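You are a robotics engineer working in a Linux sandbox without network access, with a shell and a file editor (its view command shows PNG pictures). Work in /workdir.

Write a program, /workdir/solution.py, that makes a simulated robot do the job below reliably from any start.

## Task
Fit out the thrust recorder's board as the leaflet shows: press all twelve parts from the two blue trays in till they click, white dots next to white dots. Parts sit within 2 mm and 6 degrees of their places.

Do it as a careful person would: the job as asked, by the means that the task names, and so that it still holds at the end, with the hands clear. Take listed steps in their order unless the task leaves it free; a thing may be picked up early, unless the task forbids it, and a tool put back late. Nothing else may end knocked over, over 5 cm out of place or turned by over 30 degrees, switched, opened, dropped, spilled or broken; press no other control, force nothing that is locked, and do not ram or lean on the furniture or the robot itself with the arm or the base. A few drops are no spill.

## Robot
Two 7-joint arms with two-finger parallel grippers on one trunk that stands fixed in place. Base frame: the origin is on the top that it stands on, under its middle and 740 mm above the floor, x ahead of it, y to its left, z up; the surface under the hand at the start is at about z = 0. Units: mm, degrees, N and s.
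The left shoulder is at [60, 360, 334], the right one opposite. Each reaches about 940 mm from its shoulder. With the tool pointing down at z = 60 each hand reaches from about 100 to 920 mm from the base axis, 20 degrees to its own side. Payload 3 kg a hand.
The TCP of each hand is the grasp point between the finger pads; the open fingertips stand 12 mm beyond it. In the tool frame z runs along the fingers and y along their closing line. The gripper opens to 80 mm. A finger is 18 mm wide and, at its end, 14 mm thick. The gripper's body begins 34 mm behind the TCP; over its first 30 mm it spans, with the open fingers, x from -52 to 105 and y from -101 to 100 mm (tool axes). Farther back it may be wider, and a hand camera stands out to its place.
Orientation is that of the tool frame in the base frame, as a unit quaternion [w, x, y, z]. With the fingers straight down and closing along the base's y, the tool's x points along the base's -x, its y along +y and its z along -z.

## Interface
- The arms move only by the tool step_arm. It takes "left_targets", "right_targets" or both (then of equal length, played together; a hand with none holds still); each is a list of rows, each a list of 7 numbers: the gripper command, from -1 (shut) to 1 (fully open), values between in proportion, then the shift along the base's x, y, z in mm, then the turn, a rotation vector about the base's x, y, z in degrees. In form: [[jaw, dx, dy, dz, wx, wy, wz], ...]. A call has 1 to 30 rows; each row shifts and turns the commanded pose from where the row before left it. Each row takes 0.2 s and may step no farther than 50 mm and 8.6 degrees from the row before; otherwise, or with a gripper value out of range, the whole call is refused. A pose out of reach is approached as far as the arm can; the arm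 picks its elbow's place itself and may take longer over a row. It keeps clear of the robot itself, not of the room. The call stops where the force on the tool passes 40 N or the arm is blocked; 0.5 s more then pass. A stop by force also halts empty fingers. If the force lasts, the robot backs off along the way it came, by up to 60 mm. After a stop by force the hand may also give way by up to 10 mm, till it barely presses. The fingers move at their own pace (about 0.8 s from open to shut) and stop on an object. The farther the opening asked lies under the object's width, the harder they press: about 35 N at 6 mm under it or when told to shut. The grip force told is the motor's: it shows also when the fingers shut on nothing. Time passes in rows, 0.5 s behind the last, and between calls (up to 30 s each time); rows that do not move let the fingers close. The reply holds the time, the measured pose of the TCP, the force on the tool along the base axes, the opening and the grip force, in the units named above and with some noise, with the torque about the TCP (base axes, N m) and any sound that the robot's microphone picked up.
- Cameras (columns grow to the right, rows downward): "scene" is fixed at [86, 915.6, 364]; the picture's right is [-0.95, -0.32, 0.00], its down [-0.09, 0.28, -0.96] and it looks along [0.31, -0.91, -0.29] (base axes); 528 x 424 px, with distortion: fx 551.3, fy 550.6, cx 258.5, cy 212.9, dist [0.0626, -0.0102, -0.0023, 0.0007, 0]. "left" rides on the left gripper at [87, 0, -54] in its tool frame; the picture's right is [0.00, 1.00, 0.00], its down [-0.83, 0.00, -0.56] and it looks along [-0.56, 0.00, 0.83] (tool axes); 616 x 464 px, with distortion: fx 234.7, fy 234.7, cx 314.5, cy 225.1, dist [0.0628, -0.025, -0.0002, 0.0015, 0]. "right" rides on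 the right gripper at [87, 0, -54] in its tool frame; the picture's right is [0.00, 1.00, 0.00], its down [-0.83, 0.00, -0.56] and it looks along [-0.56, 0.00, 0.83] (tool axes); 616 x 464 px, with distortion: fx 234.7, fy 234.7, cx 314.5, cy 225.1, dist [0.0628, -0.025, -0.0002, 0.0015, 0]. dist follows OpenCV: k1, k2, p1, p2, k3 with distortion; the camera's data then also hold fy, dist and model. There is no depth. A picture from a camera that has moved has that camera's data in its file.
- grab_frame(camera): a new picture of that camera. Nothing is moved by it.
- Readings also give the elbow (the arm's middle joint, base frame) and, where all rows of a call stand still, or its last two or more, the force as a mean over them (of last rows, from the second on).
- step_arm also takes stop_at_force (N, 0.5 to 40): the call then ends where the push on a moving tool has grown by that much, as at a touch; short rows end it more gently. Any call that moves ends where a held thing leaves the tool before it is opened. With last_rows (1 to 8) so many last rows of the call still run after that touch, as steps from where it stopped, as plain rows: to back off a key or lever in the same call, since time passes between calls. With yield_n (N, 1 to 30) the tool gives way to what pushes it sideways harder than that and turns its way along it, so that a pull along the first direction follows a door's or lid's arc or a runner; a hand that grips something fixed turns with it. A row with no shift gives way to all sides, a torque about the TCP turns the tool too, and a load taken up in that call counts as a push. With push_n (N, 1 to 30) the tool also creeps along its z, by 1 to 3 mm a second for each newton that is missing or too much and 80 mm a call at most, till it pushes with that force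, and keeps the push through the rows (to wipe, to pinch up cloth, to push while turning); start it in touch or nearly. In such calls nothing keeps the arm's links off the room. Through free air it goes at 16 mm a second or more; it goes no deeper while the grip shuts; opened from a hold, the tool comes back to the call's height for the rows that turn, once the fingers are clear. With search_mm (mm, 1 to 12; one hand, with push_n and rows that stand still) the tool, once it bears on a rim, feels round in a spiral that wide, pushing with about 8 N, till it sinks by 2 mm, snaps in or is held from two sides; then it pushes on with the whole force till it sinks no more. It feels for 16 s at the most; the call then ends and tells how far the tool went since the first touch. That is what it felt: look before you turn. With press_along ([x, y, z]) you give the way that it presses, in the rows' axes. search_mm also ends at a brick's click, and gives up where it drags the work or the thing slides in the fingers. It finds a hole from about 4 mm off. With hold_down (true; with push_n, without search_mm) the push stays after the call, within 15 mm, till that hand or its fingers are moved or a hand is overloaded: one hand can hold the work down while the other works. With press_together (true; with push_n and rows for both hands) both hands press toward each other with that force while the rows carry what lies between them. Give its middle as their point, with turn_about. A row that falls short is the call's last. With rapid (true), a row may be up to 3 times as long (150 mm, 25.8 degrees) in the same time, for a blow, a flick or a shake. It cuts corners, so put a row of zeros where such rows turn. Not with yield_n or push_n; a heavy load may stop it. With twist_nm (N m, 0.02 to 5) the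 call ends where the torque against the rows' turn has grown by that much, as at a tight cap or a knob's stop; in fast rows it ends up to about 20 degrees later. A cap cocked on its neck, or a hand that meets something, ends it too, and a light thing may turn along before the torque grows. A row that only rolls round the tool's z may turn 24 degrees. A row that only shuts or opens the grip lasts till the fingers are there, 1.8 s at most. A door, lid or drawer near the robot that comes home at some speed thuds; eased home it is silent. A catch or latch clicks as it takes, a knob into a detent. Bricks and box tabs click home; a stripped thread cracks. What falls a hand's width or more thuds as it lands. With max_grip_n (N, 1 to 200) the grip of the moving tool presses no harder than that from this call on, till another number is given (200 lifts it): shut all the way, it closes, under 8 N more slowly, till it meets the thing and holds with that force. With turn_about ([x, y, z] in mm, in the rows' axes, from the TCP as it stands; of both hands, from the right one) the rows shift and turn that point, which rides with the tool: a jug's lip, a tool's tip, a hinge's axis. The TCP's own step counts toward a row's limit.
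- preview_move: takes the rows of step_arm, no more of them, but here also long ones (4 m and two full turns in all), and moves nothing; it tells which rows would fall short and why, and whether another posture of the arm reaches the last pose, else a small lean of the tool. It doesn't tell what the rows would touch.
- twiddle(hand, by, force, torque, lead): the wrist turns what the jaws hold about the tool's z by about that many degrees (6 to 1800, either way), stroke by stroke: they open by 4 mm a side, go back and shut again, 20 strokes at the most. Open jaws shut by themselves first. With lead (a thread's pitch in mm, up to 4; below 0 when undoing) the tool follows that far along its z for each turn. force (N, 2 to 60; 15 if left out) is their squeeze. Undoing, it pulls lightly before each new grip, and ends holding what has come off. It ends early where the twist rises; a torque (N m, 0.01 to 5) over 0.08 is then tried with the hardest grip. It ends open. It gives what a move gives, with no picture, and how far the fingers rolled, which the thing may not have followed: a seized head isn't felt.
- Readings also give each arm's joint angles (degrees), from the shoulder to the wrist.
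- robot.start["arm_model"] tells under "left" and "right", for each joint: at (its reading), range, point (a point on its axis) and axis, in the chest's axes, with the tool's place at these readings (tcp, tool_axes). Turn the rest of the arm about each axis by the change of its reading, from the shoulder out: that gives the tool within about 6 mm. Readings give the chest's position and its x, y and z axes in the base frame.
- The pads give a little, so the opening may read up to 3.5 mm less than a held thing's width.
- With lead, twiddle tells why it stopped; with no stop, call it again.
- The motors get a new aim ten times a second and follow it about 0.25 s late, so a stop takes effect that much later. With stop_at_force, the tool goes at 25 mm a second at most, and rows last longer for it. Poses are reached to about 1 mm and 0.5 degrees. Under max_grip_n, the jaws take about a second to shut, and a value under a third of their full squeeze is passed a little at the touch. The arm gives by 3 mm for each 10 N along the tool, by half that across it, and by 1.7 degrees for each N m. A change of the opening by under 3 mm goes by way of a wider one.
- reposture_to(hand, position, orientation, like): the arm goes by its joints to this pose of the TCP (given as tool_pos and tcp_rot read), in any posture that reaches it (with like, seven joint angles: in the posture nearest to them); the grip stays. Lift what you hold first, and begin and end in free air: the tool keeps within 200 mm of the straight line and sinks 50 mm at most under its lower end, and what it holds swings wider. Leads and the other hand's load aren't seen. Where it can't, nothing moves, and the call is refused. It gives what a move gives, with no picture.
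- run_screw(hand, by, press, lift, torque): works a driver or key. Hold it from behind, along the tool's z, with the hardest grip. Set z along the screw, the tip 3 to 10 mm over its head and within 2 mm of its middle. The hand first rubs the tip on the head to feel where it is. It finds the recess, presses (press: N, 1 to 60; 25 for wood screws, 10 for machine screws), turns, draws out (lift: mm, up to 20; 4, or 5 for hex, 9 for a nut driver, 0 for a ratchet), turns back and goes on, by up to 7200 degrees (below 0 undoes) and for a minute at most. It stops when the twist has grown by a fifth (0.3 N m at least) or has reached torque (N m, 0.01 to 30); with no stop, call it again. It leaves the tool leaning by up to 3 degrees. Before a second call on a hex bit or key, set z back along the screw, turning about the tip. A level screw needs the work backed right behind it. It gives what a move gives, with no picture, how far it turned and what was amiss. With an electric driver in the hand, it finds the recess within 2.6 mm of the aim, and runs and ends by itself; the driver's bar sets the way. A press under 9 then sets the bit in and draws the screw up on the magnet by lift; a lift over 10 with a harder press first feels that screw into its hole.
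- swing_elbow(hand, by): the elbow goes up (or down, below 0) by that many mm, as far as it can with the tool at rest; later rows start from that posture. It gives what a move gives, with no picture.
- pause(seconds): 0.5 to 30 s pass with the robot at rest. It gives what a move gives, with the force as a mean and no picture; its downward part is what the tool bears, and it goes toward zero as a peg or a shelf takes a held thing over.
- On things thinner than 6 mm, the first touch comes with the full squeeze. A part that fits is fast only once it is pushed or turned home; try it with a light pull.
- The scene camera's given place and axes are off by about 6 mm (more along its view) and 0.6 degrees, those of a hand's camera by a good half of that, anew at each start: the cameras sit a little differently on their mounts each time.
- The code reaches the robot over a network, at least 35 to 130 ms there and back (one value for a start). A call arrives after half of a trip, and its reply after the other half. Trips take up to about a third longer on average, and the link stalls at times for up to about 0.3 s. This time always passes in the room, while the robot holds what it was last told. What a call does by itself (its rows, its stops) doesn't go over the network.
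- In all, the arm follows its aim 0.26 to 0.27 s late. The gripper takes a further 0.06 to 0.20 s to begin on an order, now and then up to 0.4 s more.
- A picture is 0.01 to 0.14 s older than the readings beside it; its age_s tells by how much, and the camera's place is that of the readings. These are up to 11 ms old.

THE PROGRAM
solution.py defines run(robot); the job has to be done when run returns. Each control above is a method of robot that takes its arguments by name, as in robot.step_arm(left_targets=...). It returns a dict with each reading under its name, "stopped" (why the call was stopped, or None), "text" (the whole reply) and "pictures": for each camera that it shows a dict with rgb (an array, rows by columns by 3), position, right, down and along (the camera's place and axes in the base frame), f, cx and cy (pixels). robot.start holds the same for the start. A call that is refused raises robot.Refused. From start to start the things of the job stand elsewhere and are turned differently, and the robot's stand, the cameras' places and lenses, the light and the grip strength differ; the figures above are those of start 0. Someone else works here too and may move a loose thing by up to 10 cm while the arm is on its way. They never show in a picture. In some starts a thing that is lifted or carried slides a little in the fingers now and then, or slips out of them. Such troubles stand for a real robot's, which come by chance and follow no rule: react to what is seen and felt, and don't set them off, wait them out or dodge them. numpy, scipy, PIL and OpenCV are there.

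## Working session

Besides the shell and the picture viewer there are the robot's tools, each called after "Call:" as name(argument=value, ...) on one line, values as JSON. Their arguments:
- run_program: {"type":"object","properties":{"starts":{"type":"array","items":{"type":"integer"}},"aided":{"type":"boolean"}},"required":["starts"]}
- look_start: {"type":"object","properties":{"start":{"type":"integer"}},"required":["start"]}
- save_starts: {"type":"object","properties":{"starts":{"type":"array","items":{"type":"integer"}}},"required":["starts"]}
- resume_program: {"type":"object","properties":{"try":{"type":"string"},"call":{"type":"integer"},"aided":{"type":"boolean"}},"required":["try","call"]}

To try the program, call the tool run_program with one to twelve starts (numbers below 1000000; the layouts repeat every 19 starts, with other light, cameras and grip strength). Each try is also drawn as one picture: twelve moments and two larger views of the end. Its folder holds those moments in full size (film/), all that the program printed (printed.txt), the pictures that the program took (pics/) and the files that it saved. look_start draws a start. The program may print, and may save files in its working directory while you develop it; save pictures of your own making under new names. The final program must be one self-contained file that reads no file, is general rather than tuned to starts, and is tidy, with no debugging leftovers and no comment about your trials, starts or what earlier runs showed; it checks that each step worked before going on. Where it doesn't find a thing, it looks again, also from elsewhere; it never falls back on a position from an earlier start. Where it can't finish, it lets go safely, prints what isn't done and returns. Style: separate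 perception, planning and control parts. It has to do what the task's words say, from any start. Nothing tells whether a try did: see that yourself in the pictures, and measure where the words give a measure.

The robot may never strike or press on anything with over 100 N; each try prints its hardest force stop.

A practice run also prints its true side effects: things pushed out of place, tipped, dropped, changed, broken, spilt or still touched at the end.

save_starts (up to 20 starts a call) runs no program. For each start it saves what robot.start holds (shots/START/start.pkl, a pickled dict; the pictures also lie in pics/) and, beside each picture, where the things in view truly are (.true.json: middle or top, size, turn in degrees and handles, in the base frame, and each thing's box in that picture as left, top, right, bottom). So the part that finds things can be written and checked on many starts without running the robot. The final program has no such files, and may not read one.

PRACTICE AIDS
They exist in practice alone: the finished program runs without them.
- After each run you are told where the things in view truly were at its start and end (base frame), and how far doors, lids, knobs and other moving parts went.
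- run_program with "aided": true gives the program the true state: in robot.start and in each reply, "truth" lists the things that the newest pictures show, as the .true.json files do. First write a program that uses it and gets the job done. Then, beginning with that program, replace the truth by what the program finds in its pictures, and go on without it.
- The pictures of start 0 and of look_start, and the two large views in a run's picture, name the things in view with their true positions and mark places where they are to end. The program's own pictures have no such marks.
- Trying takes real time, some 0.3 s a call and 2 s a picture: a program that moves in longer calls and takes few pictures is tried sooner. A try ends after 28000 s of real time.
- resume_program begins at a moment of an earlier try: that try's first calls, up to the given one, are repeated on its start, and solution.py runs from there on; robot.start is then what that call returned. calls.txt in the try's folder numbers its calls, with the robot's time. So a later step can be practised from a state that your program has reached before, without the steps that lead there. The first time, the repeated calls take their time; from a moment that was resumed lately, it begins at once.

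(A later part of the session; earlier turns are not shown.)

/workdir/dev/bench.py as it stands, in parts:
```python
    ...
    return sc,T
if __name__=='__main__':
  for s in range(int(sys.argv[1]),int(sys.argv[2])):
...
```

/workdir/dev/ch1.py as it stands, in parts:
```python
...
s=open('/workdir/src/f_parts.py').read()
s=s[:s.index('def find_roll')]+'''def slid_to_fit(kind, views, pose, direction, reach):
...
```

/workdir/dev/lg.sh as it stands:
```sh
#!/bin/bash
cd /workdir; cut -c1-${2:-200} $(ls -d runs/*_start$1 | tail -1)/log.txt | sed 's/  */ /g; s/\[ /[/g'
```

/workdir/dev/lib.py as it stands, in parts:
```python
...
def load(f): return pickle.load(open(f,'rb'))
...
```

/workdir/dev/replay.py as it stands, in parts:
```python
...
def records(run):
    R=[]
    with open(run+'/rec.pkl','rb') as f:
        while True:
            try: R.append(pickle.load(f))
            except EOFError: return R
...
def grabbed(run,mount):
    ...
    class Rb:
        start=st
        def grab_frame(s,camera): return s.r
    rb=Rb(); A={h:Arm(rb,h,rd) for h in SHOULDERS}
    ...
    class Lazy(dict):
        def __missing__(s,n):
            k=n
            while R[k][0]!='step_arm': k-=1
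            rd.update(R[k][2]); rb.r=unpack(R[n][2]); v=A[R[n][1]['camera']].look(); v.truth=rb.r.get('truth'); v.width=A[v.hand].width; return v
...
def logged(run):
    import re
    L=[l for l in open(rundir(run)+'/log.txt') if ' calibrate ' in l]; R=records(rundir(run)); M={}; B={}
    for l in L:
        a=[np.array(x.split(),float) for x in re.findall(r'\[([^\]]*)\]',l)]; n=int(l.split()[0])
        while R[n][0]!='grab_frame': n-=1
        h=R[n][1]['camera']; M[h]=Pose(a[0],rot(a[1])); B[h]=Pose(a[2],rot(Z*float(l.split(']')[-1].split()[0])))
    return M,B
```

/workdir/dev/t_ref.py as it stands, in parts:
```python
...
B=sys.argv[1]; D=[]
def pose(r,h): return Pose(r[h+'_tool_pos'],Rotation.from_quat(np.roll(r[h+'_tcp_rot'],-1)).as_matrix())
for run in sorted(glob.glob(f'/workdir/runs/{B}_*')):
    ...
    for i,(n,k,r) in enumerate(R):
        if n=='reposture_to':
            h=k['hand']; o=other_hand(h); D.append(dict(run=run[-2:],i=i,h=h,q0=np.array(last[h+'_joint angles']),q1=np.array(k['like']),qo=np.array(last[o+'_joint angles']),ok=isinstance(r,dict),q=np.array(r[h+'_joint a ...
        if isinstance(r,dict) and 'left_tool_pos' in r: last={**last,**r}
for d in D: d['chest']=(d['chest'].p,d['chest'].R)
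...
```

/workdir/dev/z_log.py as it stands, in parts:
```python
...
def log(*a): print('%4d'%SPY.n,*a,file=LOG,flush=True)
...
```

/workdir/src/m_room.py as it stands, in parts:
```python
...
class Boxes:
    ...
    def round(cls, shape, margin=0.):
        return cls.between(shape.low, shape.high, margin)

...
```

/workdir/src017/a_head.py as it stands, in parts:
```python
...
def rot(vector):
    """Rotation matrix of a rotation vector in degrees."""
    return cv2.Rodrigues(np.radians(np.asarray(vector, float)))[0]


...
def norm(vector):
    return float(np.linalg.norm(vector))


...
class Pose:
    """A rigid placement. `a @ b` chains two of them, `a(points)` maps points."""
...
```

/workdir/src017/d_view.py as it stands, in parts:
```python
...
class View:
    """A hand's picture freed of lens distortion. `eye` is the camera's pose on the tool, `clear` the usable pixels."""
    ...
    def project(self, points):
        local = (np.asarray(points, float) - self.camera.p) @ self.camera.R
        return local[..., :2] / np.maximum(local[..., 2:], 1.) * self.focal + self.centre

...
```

```bash
cd /workdir; cat src/f_parts.py
```

```text
# ======================================================================================================================
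# Perception: a close look at a part
# ======================================================================================================================

def in_plain_light(view, hidden):
    """A view as it would be in even light, judged by the table and the trays where they are not hidden."""
    red, green, blue = np.moveaxis(view.rgb + 1e-3, -1, 0)
    wood = (1.1 * green < red) & (red < 1.6 * green) & (.45 * green < blue) & (blue < .85 * green)
    tray = (1.2 * red < blue) & (blue < 1.9 * red) & (1.1 * red < green) & (1.04 * green < blue)
    weight = (((wood | tray) & view.clear & ~hidden) + 1e-4).astype(np.float32)
    level = green / np.where(tray, PAINTS['tray'].colour[1], PAINTS['wood'].colour[1]).astype(np.float32)
    sums = cv2.resize(np.dstack([level * weight, weight]), None, fx=.125, fy=.125, interpolation=cv2.INTER_AREA)
    sums = blur(sums, 3.) + .03 * blur(sums, 12.)
    plain = copy.copy(view)
    plain.rgb = view.rgb / cv2.resize(sums[..., 0] / sums[..., 1], view.size[::-1])[..., None]
    return plain


def rests(kind):
    """The ways in which a part may lie, each with how unlikely it is: on its pins, a side, an end or its head."""
    upright, head = (np.eye(3), 0.), (rot(X * 180), 1.)
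    if kind.is_flat:
        return [upright, head] + [(rot(X * 70 * sign), 2.) for sign in (1, -1)]
    if kind.is_round:
        return [upright, head, (rot(X * 90), .5)]
    signs = (1, -1) if kind.key == 360 else (1,)
    return [upright, head] + [(rot(axis * 90 * sign), odds) for axis, odds in ((X, 0.), (Y, 1.)) for sign in signs]


def lowest(kind, pose):
    """The height of a part's lowest point."""
    return float(pose(kind.shape.corners)[:, 2].min())


class Evidence:
    """For the pixels of a patch, how much better each material explains them than what is known to be there."""

    FLOOR = .3

    def __init__(self, patch, known):
        self.patch, self.view, self.maps = patch, patch.view, {}
        self.ground = sum(PAINTS[name].likelihood(patch.image) for name in ('wood', 'tray')) / 2
        for shape, pose in known:
            for material, mask in self.masks(shape, pose).items():
                near = grow(mask, 2)
                self.ground[near] = np.maximum(self.ground[near], PAINTS[material].likelihood(patch.image[near]))

    def masks(self, shape, pose):
        """For each material of a shape, the pixels that it covers."""
        if self.view.depth(pose(shape.box)).min() < 20:
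            return {}
        self.patch.shape = shape
        names = sorted(set(shape.materials))
        canvas = np.array([0] + [names.index(name) + 1 for name in shape.materials], np.uint8)[self.patch.draw(pose)]
        seen = np.flatnonzero(np.bincount(canvas.ravel()))
        return {names[number - 1]: canvas == number for number in seen if number}

    def of(self, material):
        if material not in self.maps:
            odds = (PAINTS[material].likelihood(self.patch.image) + self.FLOOR) / (self.ground + self.FLOOR)
            self.maps[material] = (np.log(odds) * self.patch.clear * (material != 'pin')).astype(np.float32)
        return self.maps[material]

    def scores(self, shape, pose, reach):
        """The evidence for a shape at a pose, for each shift of its drawing by up to so many pixels."""
        total = np.zeros((2 * reach + 1,) * 2, np.float32)
        for material, mask in self.masks(shape, pose).items():
            x, y, width, height = cv2.boundingRect(mask.astype(np.uint8))
            field = np.pad(self.of(material), reach)[y:y + height + 2 * reach, x:x + width + 2 * reach]
            total += cv2.matchTemplate(field, mask[y:y + height, x:x + width].astype(np.float32), cv2.TM_CCORR)
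        return total

    def marks(self, kind, pose):
        """The evidence for white dots and dark holes, in light or shade: how they differ from the face round them."""
        masks, total = self.masks(kind.shape, pose), 0.
        for material, measure in (('dot', self.patch.image.min(2) + .03), ('hole', 1 / (self.patch.image.max(2) + .03))):
            if material in masks and kind.colour in masks:
                mark = masks[material] & self.patch.clear
                ring = masks[kind.colour] & grow(mark, 3) & ~grow(mark, 1)
                if ring.any():
                    total += float(np.clip(np.log(measure[mark] / np.median(measure[ring])) / .04 - 3, -5, 10).sum())
        return total

    def comb(self, shape, pose):
        """The evidence for a few pins, which mirror all colours: how they stand out from the gaps between them."""
        pins, *gaps = (self.masks(shape, pose @ Pose(shift * X)).get('pin') for shift in (0, 2.55, -2.55))
        if pins is None or any(gap is None for gap in gaps):
            return 0.
        step = self.patch.image[pins].mean(0) - np.mean([self.patch.image[gap].mean(0) for gap in gaps], axis=0)
        return float(pins.sum() * min(norm(step) / .02, 8))

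    def details(self, kind, pose):
        """The evidence for those small things that tell which way round a part is."""
        return self.marks(kind, pose) + (kind in (PLUG, BUZZER) and self.comb(kind.shape, pose))


def gather(views, place, radius, known):
    """The evidence round a place in each of the views that show it."""
    room = Shape([block('', 0, 0, 2 * radius, 2 * radius, -14, 18)])
    return [Evidence(patch, known) for patch in (Patch(view, room, Pose(place), 4) for view in views) if patch.usable]


def weigh(clues, kind, pose):
    """The evidence for a part at a pose: in all, and for each pixel that it covers."""
    layers = [clue.of(material)[mask & clue.patch.clear] for clue in clues
              for material, mask in clue.masks(kind.shape, pose).items()]
    total = float(sum(layer.sum() for layer in layers))
    return total + sum(clue.details(kind, pose) for clue in clues), total / max(sum(layer.size for layer in layers), 100)


def fit_part(kind, views, pose, slack, steps=COARSE_TO_FINE, axes=np.eye(3)):
    return align([Patch(view, kind.shape, pose) for view in views], pose, np.array(slack, float), steps, axes)


def rough_poses(kind, clues, place, floor, reach):
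    """For every way of lying and every turn, the best place near the given one; the likeliest first."""
    shape, span = kind.shape, np.arange(-reach, reach + .1, .7)
    offsets = np.stack(np.meshgrid(span, span, [0, 2, 4, 6.5, 9, 12]), -1).reshape(-1, 3)
    guesses = []
    for rest, odds in rests(kind):
        middle = np.array([*place[:2], floor - lowest(kind, Pose(-rest @ shape.middle, rest))])
        shifts = [np.round(clue.view.project(middle + offsets) - clue.view.project(middle)).astype(int) for clue in clues]
        for yaw in range(0, kind.key if abs(rest[2, 2]) > .5 else 360, 12):
            turn = rot(Z * yaw) @ rest
            pose, total = Pose(middle - turn @ shape.middle, turn), 0
            for clue, shift in zip(clues, shifts):
                most = abs(shift).max()
                total = total + clue.scores(shape, pose, most)[shift[:, 1] + most, shift[:, 0] + most]
            guesses.append((total.max() * (1 - .03 * odds), odds, pose.shifted(offsets[total.argmax()])))
    return sorted(guesses, key=first, reverse=True)


def likely_starts(kind, clues, place, floor, reach):
    """The few likeliest rough poses that are quite unlike each other, with how unlikely each way of lying is."""
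    starts = []
    for _, odds, pose in rough_poses(kind, clues, place, floor, reach):
        if len(starts) < 6 - 2 * kind.is_round and all(kind.turn_of_outline(pose, other) > 35 for _, other in starts):
            starts.append((odds, pose))
    if kind.is_round:
        odds, pose = starts[0]
        starts.append((odds, pose @ Pose(2 * kind.body.mean(0), rot(X * 180))))
    return starts


def best_roll(kind, clues, pose):
    """The turn about its own axis that brings a part's dot and pins to where the views show them."""
    return max((Pose(R=rot(Z * roll)) for roll in range(0, kind.key, 10 if kind.is_round else 180)),
               key=lambda turn: sum(clue.details(kind, pose @ turn) for clue in clues))


Finding = collections.namedtuple('Finding', 'kind pose strength margin')


def recognise(kinds, views, place, floor, known, reach=7):
    """Which of the kinds lies near a place, and how, by views in plain light. None if none of them does.

    The finding's strength is its evidence for each pixel, its margin the share by which it beats any other reading.
    """
    clues = gather(views, [*place[:2], floor + 10], max(kind.radius for kind in kinds) + reach, known)
    if len(clues) < min(len(views), 2):
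        return None
    found = []
    for kind in kinds:
        for odds, pose in likely_starts(kind, clues, place, floor, reach):
            pose = fit_part(kind, views, pose, [4, 4, 3, .1, .1, 8], (2., 1., 1., 0., 0., 0.))
            if kind is BUZZER:
                pose = pose @ best_roll(kind, clues, pose)
            found.append((weigh(clues, kind, pose)[0] * (1 - .03 * odds), odds, kind, pose))
    for _, odds, kind, pose in sorted(found, key=first, reverse=True)[:3]:
        tilted = fit_part(kind, views, pose, [4, 4, 4, 15, 15, 8])
        if norm(pose.twist_to(tilted)[3:5]) > 7 + 8 * kind.is_round:
            found.append((weigh(clues, kind, tilted)[0] * (.98 - .03 * odds), odds, kind, tilted))
    evidence, _, kind, pose = max(found, key=first)
    rival = max([0] + [one[0] for one in found if one[2] is not kind or kind.turn_of_outline(one[3], pose) > 45])
    pose = fit_part(kind, views, pose, [4, 4, 3, .1, .1, 30], FINE)
    strength = min(weigh([clue], kind, pose)[1] for clue in clues)
    return Finding(kind, pose, strength, 1 - rival / evidence) if strength > .6 else None


def refit(kind, views, pose, known, slack):
    """A part's pose by new views, given a close one; and the strength of the evidence for it in the last view."""
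    pose = fit_part(kind, views, pose, slack)
    return pose, weigh(gather(views[-1:], pose(kind.shape.middle), kind.radius + 3, known), kind, pose)[1]


def slid_to_fit(kind, views, pose, direction, reach):
    """A pose slid along a direction to where the views show the part. Fingers beside the part don't mislead this."""
    patches = [patch for patch in (Patch(view, kind.shape, pose, 28) for view in views) if patch.usable]

    def misfit(slide):
        return sum(patch.blotchiness(pose.shifted(slide * direction)) + .02 * abs(slide) for patch in patches)

    return pose.shifted(direction * min(sorted(np.arange(-reach, reach + .1, .5), key=abs), key=misfit))


def fit_grip(view, kind, grip):
    """A held part's pose in the tool's frame, given the one it had.

    One view tells little about distance, so the part is taken to be as deep in the fingers as before.
    """
    pose = slid_to_fit(kind, [view], view.tool @ grip, view.tool.R[:, 0], 7)
    return view.tool.inv() @ fit_part(kind, [view], pose, [1, 1, .05, .3, .3, 1], (0.,) * 4, view.tool.R)


def fit_offered(kind, givers_view, views, pose):
    """A part that one hand holds out, by that hand's view and the other's views of its top.

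    Gives its pose, the turn about its axis that puts its dot right, and the evidence for that dot.
    """
    pose = slid_to_fit(kind, views, pose, unit(pose(kind.shape.middle) - givers_view.camera.p), 6)
    pose = fit_part(kind, [givers_view] + views, pose, [2, 2, 2, 1.5, 1.5, 1.5], (1., 1., 0., 0., 0., 0.))
    clues = gather(views, pose(kind.shape.middle), kind.radius + 3, ())
    facing = best_roll(kind, clues, pose)
    if kind.is_round:
        facing = pose.inv() @ fit_part(kind, views, pose @ facing, [.01, .01, .01, .01, .01, 10], FINE, pose.R)
    return pose, facing, sum(clue.marks(kind, pose @ facing) for clue in clues)
```

```bash
cd /workdir; for s in 57 58 59 62 64 65 68 70 74 75; do echo "== $s"; dev/lg.sh $s 130 | sed -n '/===== BUZZER/,/===== DISPLAY/p' | grep  "pick\|refit\|fit_grip\|fit_off\|ease\|press\|SETB" | cut -c1-105; done
```

```text
== 57
 568 pick right [491.7 24.7 18.8] y-1 t0 in part [0. 0. 18.5] open 22 cost 0.0
 569 refit 3v [-0. 0.1 -0.1 1.2] s3.0 TRUE d[-0.3 -0.2 -0.3] dyaw 1 tilt 0 
 573 ease_in short -0.3 off [-0.2 0.2 0.3] F [-0.1 -0.2 0.3] 
 582 fit_grip [-1.1 0.1 0. 0.1 0.1 -0.8] marks [301, -155] TRUE d[-0.9 -0.3 0.3] dyaw 2 tilt 0 
 593 press True h-0.1 [313. 13.2 38.1] y-155 t0 7.4/-0 6.1/0 5.2/0 4.3/0 2.8/0 1.6/0 0.9/1 0.2/2 -0.1/8 -
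 596 refit 1v [-0.1 0.3 0. 2.6] s0.8 TRUE d[0.3 0.1 0.4] dyaw 4 tilt 0 
== 58
 793 refit 3v [0. -0. -0. -0.] s5.2 TRUE d[0.8 -0.8 -0. ] dyaw 0 tilt 90 
 797 ease_in short 3.6 off [0.3 -0.4 -3.6] F [-0.2 0.1 1.1] 
 883 refit 3v [0. 0. -0.1 0.5] s5.1 TRUE d[-0.4 -0.4 -0.1] dyaw -1 tilt 90 
 888 ease_in short 3.4 off [-0.1 0.5 -3.4] F [1.4 0.4 0.4] 
 978 pick right [440.8 265.5 18. ] y-255 t0 in part [3.5 -6.1 0. ] open 22 cost 0.0
 979 refit 1v [-0.2 0.7 0. 0.1] s5.1 TRUE d[-0.3 0.4 0. ] dyaw 0 tilt 90 
 985 ease_in short -1.7 off [-0. -0.6 1.7] F [-0.3 0.8 0.5] 
 994 fit_grip [-2.2 -0.1 0. 0.1 0.3 0.1] marks [0, 0] TRUE d[-1.8 0. 0.8] dyaw 4 tilt 46 
1004 fit_offered [-0.2 -1.5 -0.3 -1. -1.5 -1.6] facing 1 dot 791 TRUE d[-0.2 0.5 0.3] dyaw 2 tilt 46 
1010 ease_in short 0.3 off [-0. -0.4 -0.3] F [-0.2 0.3 0.2] 
1022 fit_grip [0. -0.1 0. -0. -0. -1.1] marks [359, -179] TRUE d[-0. -0.4 -0.8] dyaw 4 tilt 1 
1037 press True h0.5 [330.1 -124.7 43.2] y-65 t0 6.3/-0 5.1/0 4.5/0 4.2/2 1.6/1 1.5/2 1.4/2 0.6/3 0.5/8 0
1040 refit 1v [-0.4 -0. 0. 2.8] s0.6 TRUE d[-0.7 -0.1 0.4] dyaw 7 tilt 0 
== 59
1139 pick right [456. 7.8 19. ] y31 t0 in part [0. 0. 18.5] open 22 cost 0.0
1140 refit 3v [-0.1 0.1 -0.1 -0.1] s4.2 TRUE d[-0.1 -0.1 -0.1] dyaw 0 tilt 0 
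1147 ease_in short -0.2 off [-0.8 1.1 0.2] F [-1.1 0.4 -0.6] 
1156 fit_grip [-0.1 0.3 0. -0.1 0.2 1.1] marks [275, -144] TRUE d[-0.7 -0.3 -0.9] dyaw -1 tilt 2 
1169 press True h0.2 [310.6 13.7 38.3] y-270 t1 6.1/0 5.0/0 3.9/0 2.8/-0 1.8/1 1.3/1 0.3/3 0.2/6 0.2/2 si
1172 refit 1v [-0.5 -0.1 -0. -0.6] s0.9 TRUE d[-0.1 -0. 0.4] dyaw -2 tilt 0 
== 62
 987 pick right [425.9 60.3 22.7] y-246 t0 in part [0. 0. 18.5] open 22 cost 0.0
 988 refit 3v [0.1 -0.1 -0.2 -0.5] s5.6 TRUE d[-0. 0.3 -0.5] dyaw -0 tilt 0 
 994 ease_in short 0.2 off [-0.1 -0.8 -0.2] F [-0.8 -0.5 0. ] 
1003 fit_grip [-0.7 -0.2 0. -0.1 0.2 0.9] marks [149, -84] TRUE d[-0.7 -0.4 -0. ] dyaw -1 tilt 1 
1015 press True h-0.1 [330.1 -167.4 38.5] y-252 t0 6.2/-1 5.3/-0 4.5/-1 3.1/0 2.1/0 0.9/1 -0.1/5 -0.1/7 -
1018 refit 1v [-0.5 -0.1 0. -0.9] s0.3 TRUE d[-0.4 0.2 0.4] dyaw -2 tilt 0 
== 64
 618 pick right [246. 82.4 18.7] y38 t0 in part [0. 0. 18.5] open 22 cost 0.0
 619 refit 3v [0. -0. 0.1 -0.4] s4.9 TRUE d[0. 0.4 -0.2] dyaw 1 tilt 0 
 622 ease_in short -0.1 off [0.2 -0.5 0.1] F [-0.1 -0.5 0.5] 
 631 fit_grip [0.4 0.3 0. -0. 0.2 0.5] marks [182, 149] TRUE d[0.3 0.3 -0. ] dyaw 0 tilt 1 
 645 press True h0.3 [305. -55.7 38.1] y-260 t0 7.1/-0 6.0/0 4.8/0 3.4/-0 2.6/0 1.4/1 0.3/1 0.3/3 0.3/3 s
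 648 refit 1v [-0. 0.3 0. -0.4] s1.0 TRUE d[-0.2 0.4 0.3] dyaw 0 tilt 0 
== 65
 674 pick right [245.1 112.2 22.7] y-242 t0 in part [0. 0. 18.5] open 22 cost 0.0
 675 refit 3v [-0. -0.1 -0. -1.4] s3.9 TRUE d[0.1 0.1 -0.4] dyaw -1 tilt 0 
 681 ease_in short -0.2 off [0.7 -0.8 0.2] F [0. 0.7 -0.5] 
 690 fit_grip [-0.2 -0.1 0. -0. 0.2 0.5] marks [420, -26] TRUE d[-0.5 0.6 0.3] dyaw -2 tilt 0 
 701 press True h0.1 [317.6 -63.4 37.9] y-19 t0 7.0/-1 5.8/-0 3.8/1 2.8/-1 1.5/-0 1.0/1 0.1/3 0.1/5 0.1/0
 704 refit 1v [-0.6 -0.5 -0. -2.1] s0.4 TRUE d[-0.1 -0.3 0.1] dyaw -4 tilt 0 
== 68
 670 pick left [331.8 506.8 20.5] y-265 t12 in part [-2.4 4.2 20.1] open 22 cost 1.8
 671 refit 3v [-0. -0.1 0. 0.6] s5.3 TRUE d[0.3 -0.4 -0.1] dyaw 2 tilt 0 
 676 ease_in short -0.8 off [0.3 1.1 0.8] F [-0.3 0. -0.5] 
 682 !!! SETBACK in swing the left hand did not get where it was sent (stopped (left hand): the force on 
 686 !!! SETBACK in swing the left hand did not get where it was sent (stopped (left hand): the force on 
 690 !!! SETBACK in swing the left hand did not get where it was sent (stopped (left hand): the force on 
 694 !!! SETBACK in swing the left hand did not get where it was sent (stopped (left hand): the force on 
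 701 fit_grip [-7.9 -0.1 -0. 0.1 -0.2 -0.3] marks [101, -92] TRUE d[-7.1 -0.1 4.6] dyaw 1 tilt 12 
 761 pick right [375.9 53. 17.2] y42 t26 in part [0. 0. 18.5] open 22 cost 0.0
 762 refit 4v [0.1 -0.4 -0.9 0.2] s4.9 TRUE d[0.2 0.5 0.4] dyaw -71 tilt 37 
 768 ease_in short -0.2 off [0.5 0.1 0.4] F [0.3 -0.1 -0.5] 
 777 fit_grip [-0. 0.3 0. -0. 0.2 -0.8] marks [-150, 25] TRUE d[-0.3 0.9 -0.4] dyaw -71 tilt 10 
 796 press False h-2.4 [218.5 119.6 38. ] y71 t1 7.4/0 6.1/1 5.0/-0 4.5/3 4.4/5 4.2/7 3.9/9 3.0/10 2.7/12
 801 fit_grip [-8.1 0.8 -0. -0. 0.1 -1.2] marks [-22, 180] TRUE d[-9.6 1.1 4.6] dyaw -64 tilt 32 
 804 fit_grip [0.4 -0. 0. 0. 0.1 -1.3] marks [-93, 95] TRUE d[-8.9 0.7 4.8] dyaw -63 tilt 32 
 828 press False h-7.5 [216.6 112.1 37.8] y69 t1 6.1/-0 5.2/0 3.7/-1 2.7/-0 1.2/0 -0.9/0 -1.7/1 -2.1/2 -2
 830 !!! SETBACK in seat the buzzer does not go in as it is held
 836 fit_grip [-4.5 -0.3 0. -0.1 0.4 -0.4] marks [7, 6] TRUE d[-14.2 0.6 8.7] dyaw -61 tilt 20 
 901 pick right [369.5 39.6 14.4] y60 t0 in part [4.5 -5.4 0. ] open 22 cost 0.0
 902 refit 1v [0. -0.5 -0. 0.4] s4.7 TRUE d[0.2 -0.4 0.3] dyaw 0 tilt 90 
 907 ease_in short -0.5 off [0.8 -0.7 0.5] F [0. -0.4 -0.6] 
 916 fit_grip [-3.2 0. 0. -0. 0.2 1.3] marks [0, 0] TRUE d[-2.4 -0.4 0.6] dyaw -22 tilt 45 
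 926 fit_offered [-0.4 1.3 0.6 -1. 8.3 3.1] facing 18 dot 534 TRUE d[0.4 2.5 1.8] dyaw -17 tilt 45 
 928 ease_in short 0.2 off [-0.2 -0.3 -0.2] F [0.5 -0.3 1. ] 
 944 fit_grip [3.2 0. 0. 0.1 0. -1.7] marks [310, -98] TRUE d[3. 0.3 -3.4] dyaw -8 tilt 2 
 947 fit_grip [0.1 0.1 0. 0. 0. -1.9] marks [327, -63] TRUE d[2.8 0. -3.7] dyaw -6 tilt 2 
 957 press True h1.9 [215.5 119.8 42.8] y-165 t0 7.1/1 6.7/5 6.8/5 4.2/1 3.2/0 1.9/-0 1.9/4 1.9/-0 side [
 960 refit 1v [-0.4 0.4 0. 8.9] s0.7 TRUE d[-0.4 -0. 0.7] dyaw 2 tilt 0 
 967 refit 1v [-0.3 0.3 0. 5.4] s1.1 TRUE d[-0.6 0. 0.6] dyaw -2 tilt 0 
== 70
 580 pick right [237.5 114.4 23. ] y-126 t0 in part [2.1 -2.1 18.5] open 22 cost 0.8
 581 refit 3v [0. 0.2 -0.2 -0.3] s4.3 TRUE d[-0.2 0.2 -0.2] dyaw 0 tilt 0 
 587 ease_in short -0.2 off [1.5 -0.2 0.2] F [0. 1. 0.] 
 596 fit_grip [-0.8 -0.3 0. 0. 0.1 1.5] marks [252, -178] TRUE d[-1.1 -0.3 -0.4] dyaw -1 tilt 0 
 610 press True h0.1 [277.1 -42.8 38.3] y48 t0 6.6/0 5.7/-0 4.2/-1 3.2/-1 1.9/0 1.0/-0 0.1/1 0.1/6 0.1/-1
 613 refit 1v [0.1 -0.4 0. -3.7] s0.4 TRUE d[0. -0.4 0.3] dyaw -4 tilt 0 
== 74
 696 pick right [262.3 181.2 22.7] y-140 t0 in part [0. 0. 18.5] open 22 cost 0.0
 697 refit 3v [0.1 -0.1 -0.1 -0.2] s4.9 TRUE d[-0.6 0.1 -0.5] dyaw -1 tilt 0 
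 703 ease_in short -0.6 off [1.6 -0.3 0.6] F [-0.1 -1.3 0.8] 
 712 fit_grip [-0.8 -0.1 0. -0. 0.1 0.3] marks [194, -32] TRUE d[-1.2 -0.3 0.2] dyaw -1 tilt 0 
 725 press True h0.1 [280.4 -37.7 37.6] y51 t0 6.5/1 5.4/1 3.7/1 2.6/0 1.5/1 0.1/-0 0.1/3 -0.0/4 side [-0
 728 refit 1v [-0. 0.3 0. -0.9] s1.0 TRUE d[0. 0.3 0.2] dyaw -2 tilt 0 
== 75
 705 pick left [130.3 511.2 21.6] y46 t45 in part [3.2 -5.5 21.3] open 22 cost 3.8
 706 refit 3v [0. 0. 0.1 0.2] s6.1 TRUE d[-0.2 0.6 -0.2] dyaw 0 tilt 0 
 709 ease_in short -0.9 off [-0.7 -0. 0.5] F [-0.3 -1.3 0.9] 
 718 fit_grip [-0.5 0.1 -0. -0. -0.1 -0.1] marks [607, -276] TRUE d[-0.1 0.3 -0.8] dyaw 0 tilt 0 
 731 pick left [209.6 87.6 18.8] y-14 t0 in part [0. 0. 18.5] open 22 cost 0.0
 732 refit 3v [0. -0.1 0.1 0.1] s4.8 TRUE d[-0.4 -0.5 -0.1] dyaw 2 tilt 0 
 735 ease_in short -0.7 off [-0.4 -0.4 0.7] F [-0.5 -0.4 0.5] 
 745 fit_grip [0.1 -0. 0. 0.1 0.1 -0.7] marks [322, -212] TRUE d[0.1 -0.2 -0.1] dyaw 3 tilt 0 
 754 press True h0.4 [322.9 250.7 37.6] y-152 t0 6.1/-1 4.3/0 2.5/-0 1.5/2 0.4/-0 0.4/5 0.5/4 side [-0.2 
 757 refit 1v [-0.5 0.1 0. 1. ] s1.5 TRUE d[-0.3 -0. 0.3] dyaw 3 tilt 0 
```

```bash
cd /workdir; sed -n '1,221p' src/d_view.py
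```

```text
# ======================================================================================================================
# Perception: pictures, and fitting shapes to them
# ======================================================================================================================

def blur(image, sigma):
    return cv2.GaussianBlur(image, (0, 0), sigma, borderType=cv2.BORDER_REPLICATE).reshape(image.shape)


def grow(mask, radius):
    kernel = cv2.getStructuringElement(cv2.MORPH_ELLIPSE, (2 * radius + 1, 2 * radius + 1))
    return cv2.dilate(mask.astype(np.uint8), kernel) > 0


def fill_in(image, known):
    """The image with its unknown pixels replaced by the nearby known ones."""
    weight = known.astype(np.float32)[..., None]
    both = np.concatenate([image * weight, weight], axis=2)
    size = (both.shape[1], both.shape[0])
    wide = cv2.resize(blur(cv2.resize(both, None, fx=.25, fy=.25, interpolation=cv2.INTER_AREA), 2.), size)
    mix = blur(both, 1.5) + 3e-3 * wide + 1e-6 * both.mean((0, 1))
    return mix[..., :3] / np.maximum(mix[..., 3:], 1e-12)


def camera_of(picture):
    u, _, vt = np.linalg.svd(np.array([picture['right'], picture['down'], picture['along']], float).T)
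    return Pose(picture['position'], u @ vt)


class View:
    """A hand's picture freed of lens distortion. `eye` is the camera's pose on the tool, `clear` the usable pixels."""

    lens_maps = {}

    def __init__(self, picture, hand, tool, eye):
        self.hand, self.tool, self.camera = hand, tool, tool @ eye
        self.focal = np.array([picture['f'], picture.get('fy', picture['f'])])
        self.centre = np.array([picture['cx'], picture['cy']])
        self.size = picture['rgb'].shape[:2]
        lens = (*self.focal, *self.centre, *picture.get('dist', np.zeros(5)), *self.size)
        if lens not in self.lens_maps:
            matrix = np.array([[lens[0], 0, lens[2]], [0, lens[1], lens[3]], [0, 0, 1]])
            self.lens_maps[lens] = cv2.initUndistortRectifyMap(matrix, np.array(lens[4:9]), None, matrix,
                                                               self.size[::-1], cv2.CV_32FC1)
        across, down = self.lens_maps[lens]
        self.rgb = cv2.remap(np.ascontiguousarray(picture['rgb']), across, down, cv2.INTER_CUBIC,
                             borderMode=cv2.BORDER_REPLICATE).astype(np.float32) / 255
        self.clear = self.whole = (across > 1) & (across < self.size[1] - 2) & (down > 1) & (down < self.size[0] - 2)

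    def mounted(self, eye):
        """The same view, with the camera at another place on the tool."""
        view = copy.copy(self)
        view.camera = self.tool @ eye
        return view

    def without(self, shape, pose):
        """The same view, with a shape masked out."""
        view = copy.copy(self)
        view.clear = self.clear & ~grow(self.outline(shape, pose), 4)
        return view

    def unmasked(self):
        view = copy.copy(self)
        view.clear = self.whole
        return view

    def depth(self, points):
        return (np.asarray(points, float) - self.camera.p) @ self.camera.R[:, 2]

    def project(self, points):
        local = (np.asarray(points, float) - self.camera.p) @ self.camera.R
        return local[..., :2] / np.maximum(local[..., 2:], 1.) * self.focal + self.centre

    def rays(self, pixels):
        """Directions through the pixels, scaled to a depth of one."""
        flat = (np.asarray(pixels, float) - self.centre) / self.focal
        return np.concatenate([flat, np.ones(flat.shape[:-1] + (1,))], axis=-1) @ self.camera.R.T

    def on_level(self, pixels, z):
        rays = self.rays(pixels)
        return self.camera.p + rays * ((z - self.camera.p[2]) / np.minimum(rays[..., 2:], -1e-3))

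    def sees(self, points):
        """Which of the points fall on usable pixels."""
        u, v = np.moveaxis(np.round(self.project(points)).astype(int), -1, 0)
        inside = (self.depth(points) > 20) & (u >= 0) & (u < self.size[1]) & (v >= 0) & (v < self.size[0])
        return inside & self.clear[np.clip(v, 0, self.size[0] - 1), np.clip(u, 0, self.size[1] - 1)]

    def outline(self, shape, pose):
        """The pixels that a shape covers."""
        mask = np.zeros(self.size, np.uint8)
        for low, high in zip(shape.low, shape.high):
            corners = pose(list(itertools.product(*zip(low, high))))
            corners = corners[self.depth(corners) > 5]
            if len(corners) > 2:
                pixels = np.clip(self.project(corners), -9000, 9000)
                cv2.fillConvexPoly(mask, cv2.convexHull(np.round(pixels).astype(np.int32)), 1)
        return mask > 0


class Patch:
    """The piece of a view round one shape. It compares the picture with a drawing of the shape at a given pose."""

    SOFTNESS = .85
    OUTLIER = .07

    def __init__(self, view, shape, pose, margin=12, hidden=None):
        self.view, self.shape = view, shape
        corners = pose(shape.box)
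        pixels = view.project(corners)
        self.origin = np.maximum(np.floor(pixels.min(0)) - margin, 0).astype(int)
        end = np.minimum(np.ceil(pixels.max(0)) + margin, view.size[::-1]).astype(int)
        self.usable = bool(view.depth(corners).min() > 20 and (end - self.origin).min() > min(margin, 12) + 4)
        if self.usable:
            self.window = np.s_[self.origin[1]:end[1], self.origin[0]:end[0]]
            self.image = view.rgb[self.window]
            self.clear = view.clear[self.window] & (True if hidden is None else ~hidden[self.window])
            self.size = self.clear.shape
            self.usable = self.clear.mean() > .15

    def draw(self, pose, fine=1):
        pixels = self.view.project(pose(self.shape.corners)) - self.origin
        return self.shape.draw(pixels, pose.inv()(self.view.camera.p), self.size, fine)

    def cover(self, pose, fine=4):
        """The shades that are in view, and for each how much of each pixel it covers."""
        canvas = self.draw(pose, fine)
        rows, columns = np.nonzero(canvas)
        numbers = canvas[rows, columns]
        shades = np.flatnonzero(np.bincount(numbers, minlength=1))
        cells = ((rows // fine) * self.size[1] + columns // fine) * len(shades) + np.searchsorted(shades, numbers)
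        counts = np.bincount(cells, minlength=self.clear.size * len(shades))
        return shades - 1, counts.reshape(*self.size, len(shades)).astype(np.float32) / fine ** 2

    def compare(self, pose, coarse=0., fine=4):
        """Paints the drawing in the colours that suit the picture best; gives what is left over and the edges."""
        shades, cover = self.cover(pose, fine)
        if not len(shades):
            return None
        behind = fill_in(self.image, self.clear & ~grow(cover.sum(2) > .2, 2 + int(coarse)))
        image = blur(self.image, coarse) if coarse else self.image
        cover = blur(cover, np.hypot(self.SOFTNESS, coarse))
        alpha = cover.sum(2)
        used = (alpha > .01) & ~grow(~self.clear, 1 + int(coarse))
        weights, own = cover[used], (image - (1 - alpha[..., None]) * behind)[used]
        mean = (weights.T @ image[used] + 1e-3) / (weights.sum(0)[:, None] + 2e-3)
        colours = np.linalg.solve(weights.T @ weights + .2 * np.eye(len(shades)), weights.T @ own + .2 * mean)
        painted = cover @ np.clip(colours, 0, 1).astype(np.float32)
        edges = [np.gradient(painted, axis=k)[used] - np.gradient(alpha, axis=k)[used][:, None] * behind[used]
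                 for k in (1, 0)]
        return used, own - painted[used], edges

    def blotchiness(self, pose):
        """How unevenly the faces of the drawing are coloured in the picture. What lies behind the shape doesn't count."""
        cover = blur(self.cover(pose, 3)[1], self.SOFTNESS)
        inside = cover.sum(2) > .9
        weights, own = cover[inside], np.log(self.image[inside] + .1)
        colours = np.linalg.solve(weights.T @ weights + .05 * np.eye(weights.shape[1]),
                                  weights.T @ own + .05 * own.mean(0))
        return float(np.log1p(((own - weights @ colours) ** 2).sum(1) / .1 ** 2).mean())

    def surface(self, pose, rays):
        """Roughly where rays meet the shape, or pass it: their first points on the boxes round its solids."""
        eye, local = pose.inv()(self.view.camera.p), rays @ pose.R
        bulky = np.argsort(-np.prod(self.shape.high - self.shape.low, axis=1))[:4]
        steps = 1 / np.where(abs(local) < 1e-6, 1e-6, local)[:, None]
        one, two = (self.shape.low[bulky] - eye) * steps, (self.shape.high[bulky] - eye) * steps
        enter, leave = np.minimum(one, two).max(2), np.maximum(one, two).min(2)
        miss = np.maximum(enter - leave, 0)
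        best = np.argmin(enter + 100 * miss, axis=1)
        depth = np.take_along_axis(enter - miss / 2, best[:, None], 1)
        span = self.view.depth(pose(self.shape.box))
        return self.view.camera.p + rays * np.clip(depth, span.min(), span.max())

    def equations(self, pose, coarse=0.):
        """Normal equations for the twist of the shape that would make the drawing match the picture better."""
        compared = self.compare(pose, coarse, 2 if coarse else 4)
        if compared is None:
            return np.zeros((6, 6)), np.zeros(6)
        used, rest, (du, dv) = compared
        sharp = (du ** 2 + dv ** 2).sum(1) > 1e-4 / (1 + coarse) ** 2
        rest, du, dv = rest[sharp], du[sharp], dv[sharp]
        pixels = np.argwhere(used)[sharp, ::-1] + self.origin
        view = self.view
        points = self.surface(pose, view.rays(pixels))
        flat, axes = (pixels - view.centre) / view.focal, view.camera.R.T
        flows = [(axes[k] - flat[:, k:k + 1] * axes[2]) * (view.focal[k] / view.depth(points))[:, None] for k in (0, 1)]
        flows = [np.c_[flow, np.radians(np.cross(points - pose.p, flow))] for flow in flows]
        slopes = -(du[:, :, None] * flows[0][:, None] + dv[:, :, None] * flows[1][:, None])
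        trust = 1 / np.sqrt(1 + (rest ** 2).sum(1) / self.OUTLIER ** 2) / .1 ** 2
        weighted = (slopes * trust[:, None, None]).reshape(-1, 6)
        return weighted.T @ slopes.reshape(-1, 6), weighted.T @ rest.ravel()

    def guarded_equations(self, pose, coarse=0.):
        """The same, allowing for the shape being a little untrue: above all, one view says little about distance."""
        matrix, pull = self.equations(pose, coarse)
        middle = pose(self.shape.middle)
        ray, doubt, lever = middle - self.view.camera.p, np.diag([.1] * 3 + [1.] * 3) ** 2, np.eye(6)
        doubt[:3, :3] += np.outer(ray, ray) * .025 ** 2
        lever[:3, 3:] = np.radians(skew(middle - pose.p))
        damping = np.linalg.inv(np.eye(6) + matrix @ lever @ doubt @ lever.T)
        return damping @ matrix, damping @ pull


COARSE_TO_FINE = (2., 2., 2., 1., 1., 0., 0., 0., 0.)
FINE = (1., 0., 0., 0.)
FLAT = np.array([1, 1, 0, 0, 0, 1.])


def align(patches, pose, slack, steps=COARSE_TO_FINE, axes=np.eye(3)):
    """Moves a pose till its drawings match the patches. Slack is how far it may be off, along and about the axes."""
    frame = np.kron(np.eye(2), axes)
    stiffness = frame @ np.diag(1 / np.maximum(slack, 1e-3) ** 2) @ frame.T
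    start = pose
    for coarse in steps:
        sums = [patch.guarded_equations(pose, coarse) for patch in patches if patch.usable]
        matrix = stiffness + sum(s[0] for s in sums)
        step = np.linalg.solve(matrix, stiffness @ pose.twist_to(start) + sum(s[1] for s in sums))
        pose = pose.nudged(1.3 * step / max(1, norm(step[:3]) / 2, norm(step[3:]) / 8))
    return pose
```

```bash
cd /workdir/dev; export OMP_NUM_THREADS=1; cat > held.py <<'E'
"""collects in-hand views with the truth: held.pkl"""
from replay import *
import re
def pose(r,h): return Pose(r[h+'_tool_pos'],Rotation.from_quat(np.roll(r[h+'_tcp_rot'],-1)).as_matrix())
out=[]
for run in sorted(glob.glob(f'/workdir/runs/{sys.argv[1]}_*')):
    R=records(run); L=open(run+'/log.txt').read().split('\n'); M={}; label=None
    def state(n):
        k=n
        while not(isinstance(R[k][2],dict) and 'left_tool_pos' in R[k][2] and R[k][0] in('step_arm','reposture_to')): k-=1
        return R[k][2]
    for l in L:
        w=l.split()
        if len(w)<2: continue
        if w[1]=='calibrate':
            a=[np.array(x.split(),float) for x in re.findall(r'\[([^\]]*)\]',l)]; n=int(w[0])
            while R[n][0]!='grab_frame': n-=1
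            M[R[n][1]['camera']]=(a[0],a[1])
        if w[1]=='=====': label=w[2]
        if w[1]=='fit_grip':
            n=int(w[0]); h=R[n][1]['camera']; s=state(n); p=pose(s,h); r=R[n][2]
            T=[t for t in r['truth'] if norm(np.subtract(t['centre'],p.p))<25]
            if T: out.append(dict(run=run[-2:],n=n,label=label,hand=h,tool=(p.p,p.R),eye=M[h],pic=r['pictures'][h],truth=min(T,key=lambda t:norm(np.subtract(t['centre'],p.p))),width=s[h+'_gripper_width'],line=l))
pickle.dump(out,open(f'held{sys.argv[1]}.pkl','wb')); print(len(out))
E
python3 held.py 019; cat > t_b2.py <<'E'
from lib import *
H=[d for d in pickle.load(open('held019.pkl','rb')) if 'buzzer' in d['truth']['name'] and d['truth']['tilt']<12]
def view_of(d): return View({**d['pic'],'rgb':cv2.imdecode(d['pic']['rgb'],1)},d['hand'],Pose(*d['tool']),Pose(d['eye'][0],rot(d['eye'][1])))
def true_pose(d,k): t=d['truth']; R=rot(Z*t['yaw']); return Pose(t['centre']-R@k.shape.middle,R)
if __name__=='__main__':
    tiles=[]
    for d in H:
        v=view_of(d); u=v.project(d['truth']['centre']).round().astype(int); c=(v.rgb[u[1]-34:u[1]+26,u[0]-30:u[0]+30]*255).clip(0,255).astype(np.uint8)
        c=cv2.resize(c,None,fx=3,fy=3,interpolation=cv2.INTER_CUBIC); cv2.putText(c,f"{d['run']} {d['n']}",(2,12),0,.4,(255,255,0)); tiles.append(c)
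    while len(tiles)%7: tiles.append(0*tiles[0])
    cv2.imwrite('v.png',np.vstack([np.hstack(tiles[i:i+7]) for i in range(0,len(tiles),7)])[...,::-1]); print(len(H),H[0]['truth'])
E
python3 t_b2.py
```

```text
242
22 {'name': 'black buzzer', 'centre': [312.0, 12.0, 53.0], 'size': [14.0, 14.0, 15.0], 'yaw': -95.0, 'tilt': 0, 'foot_top_z': [45.0, 60.0]}
```

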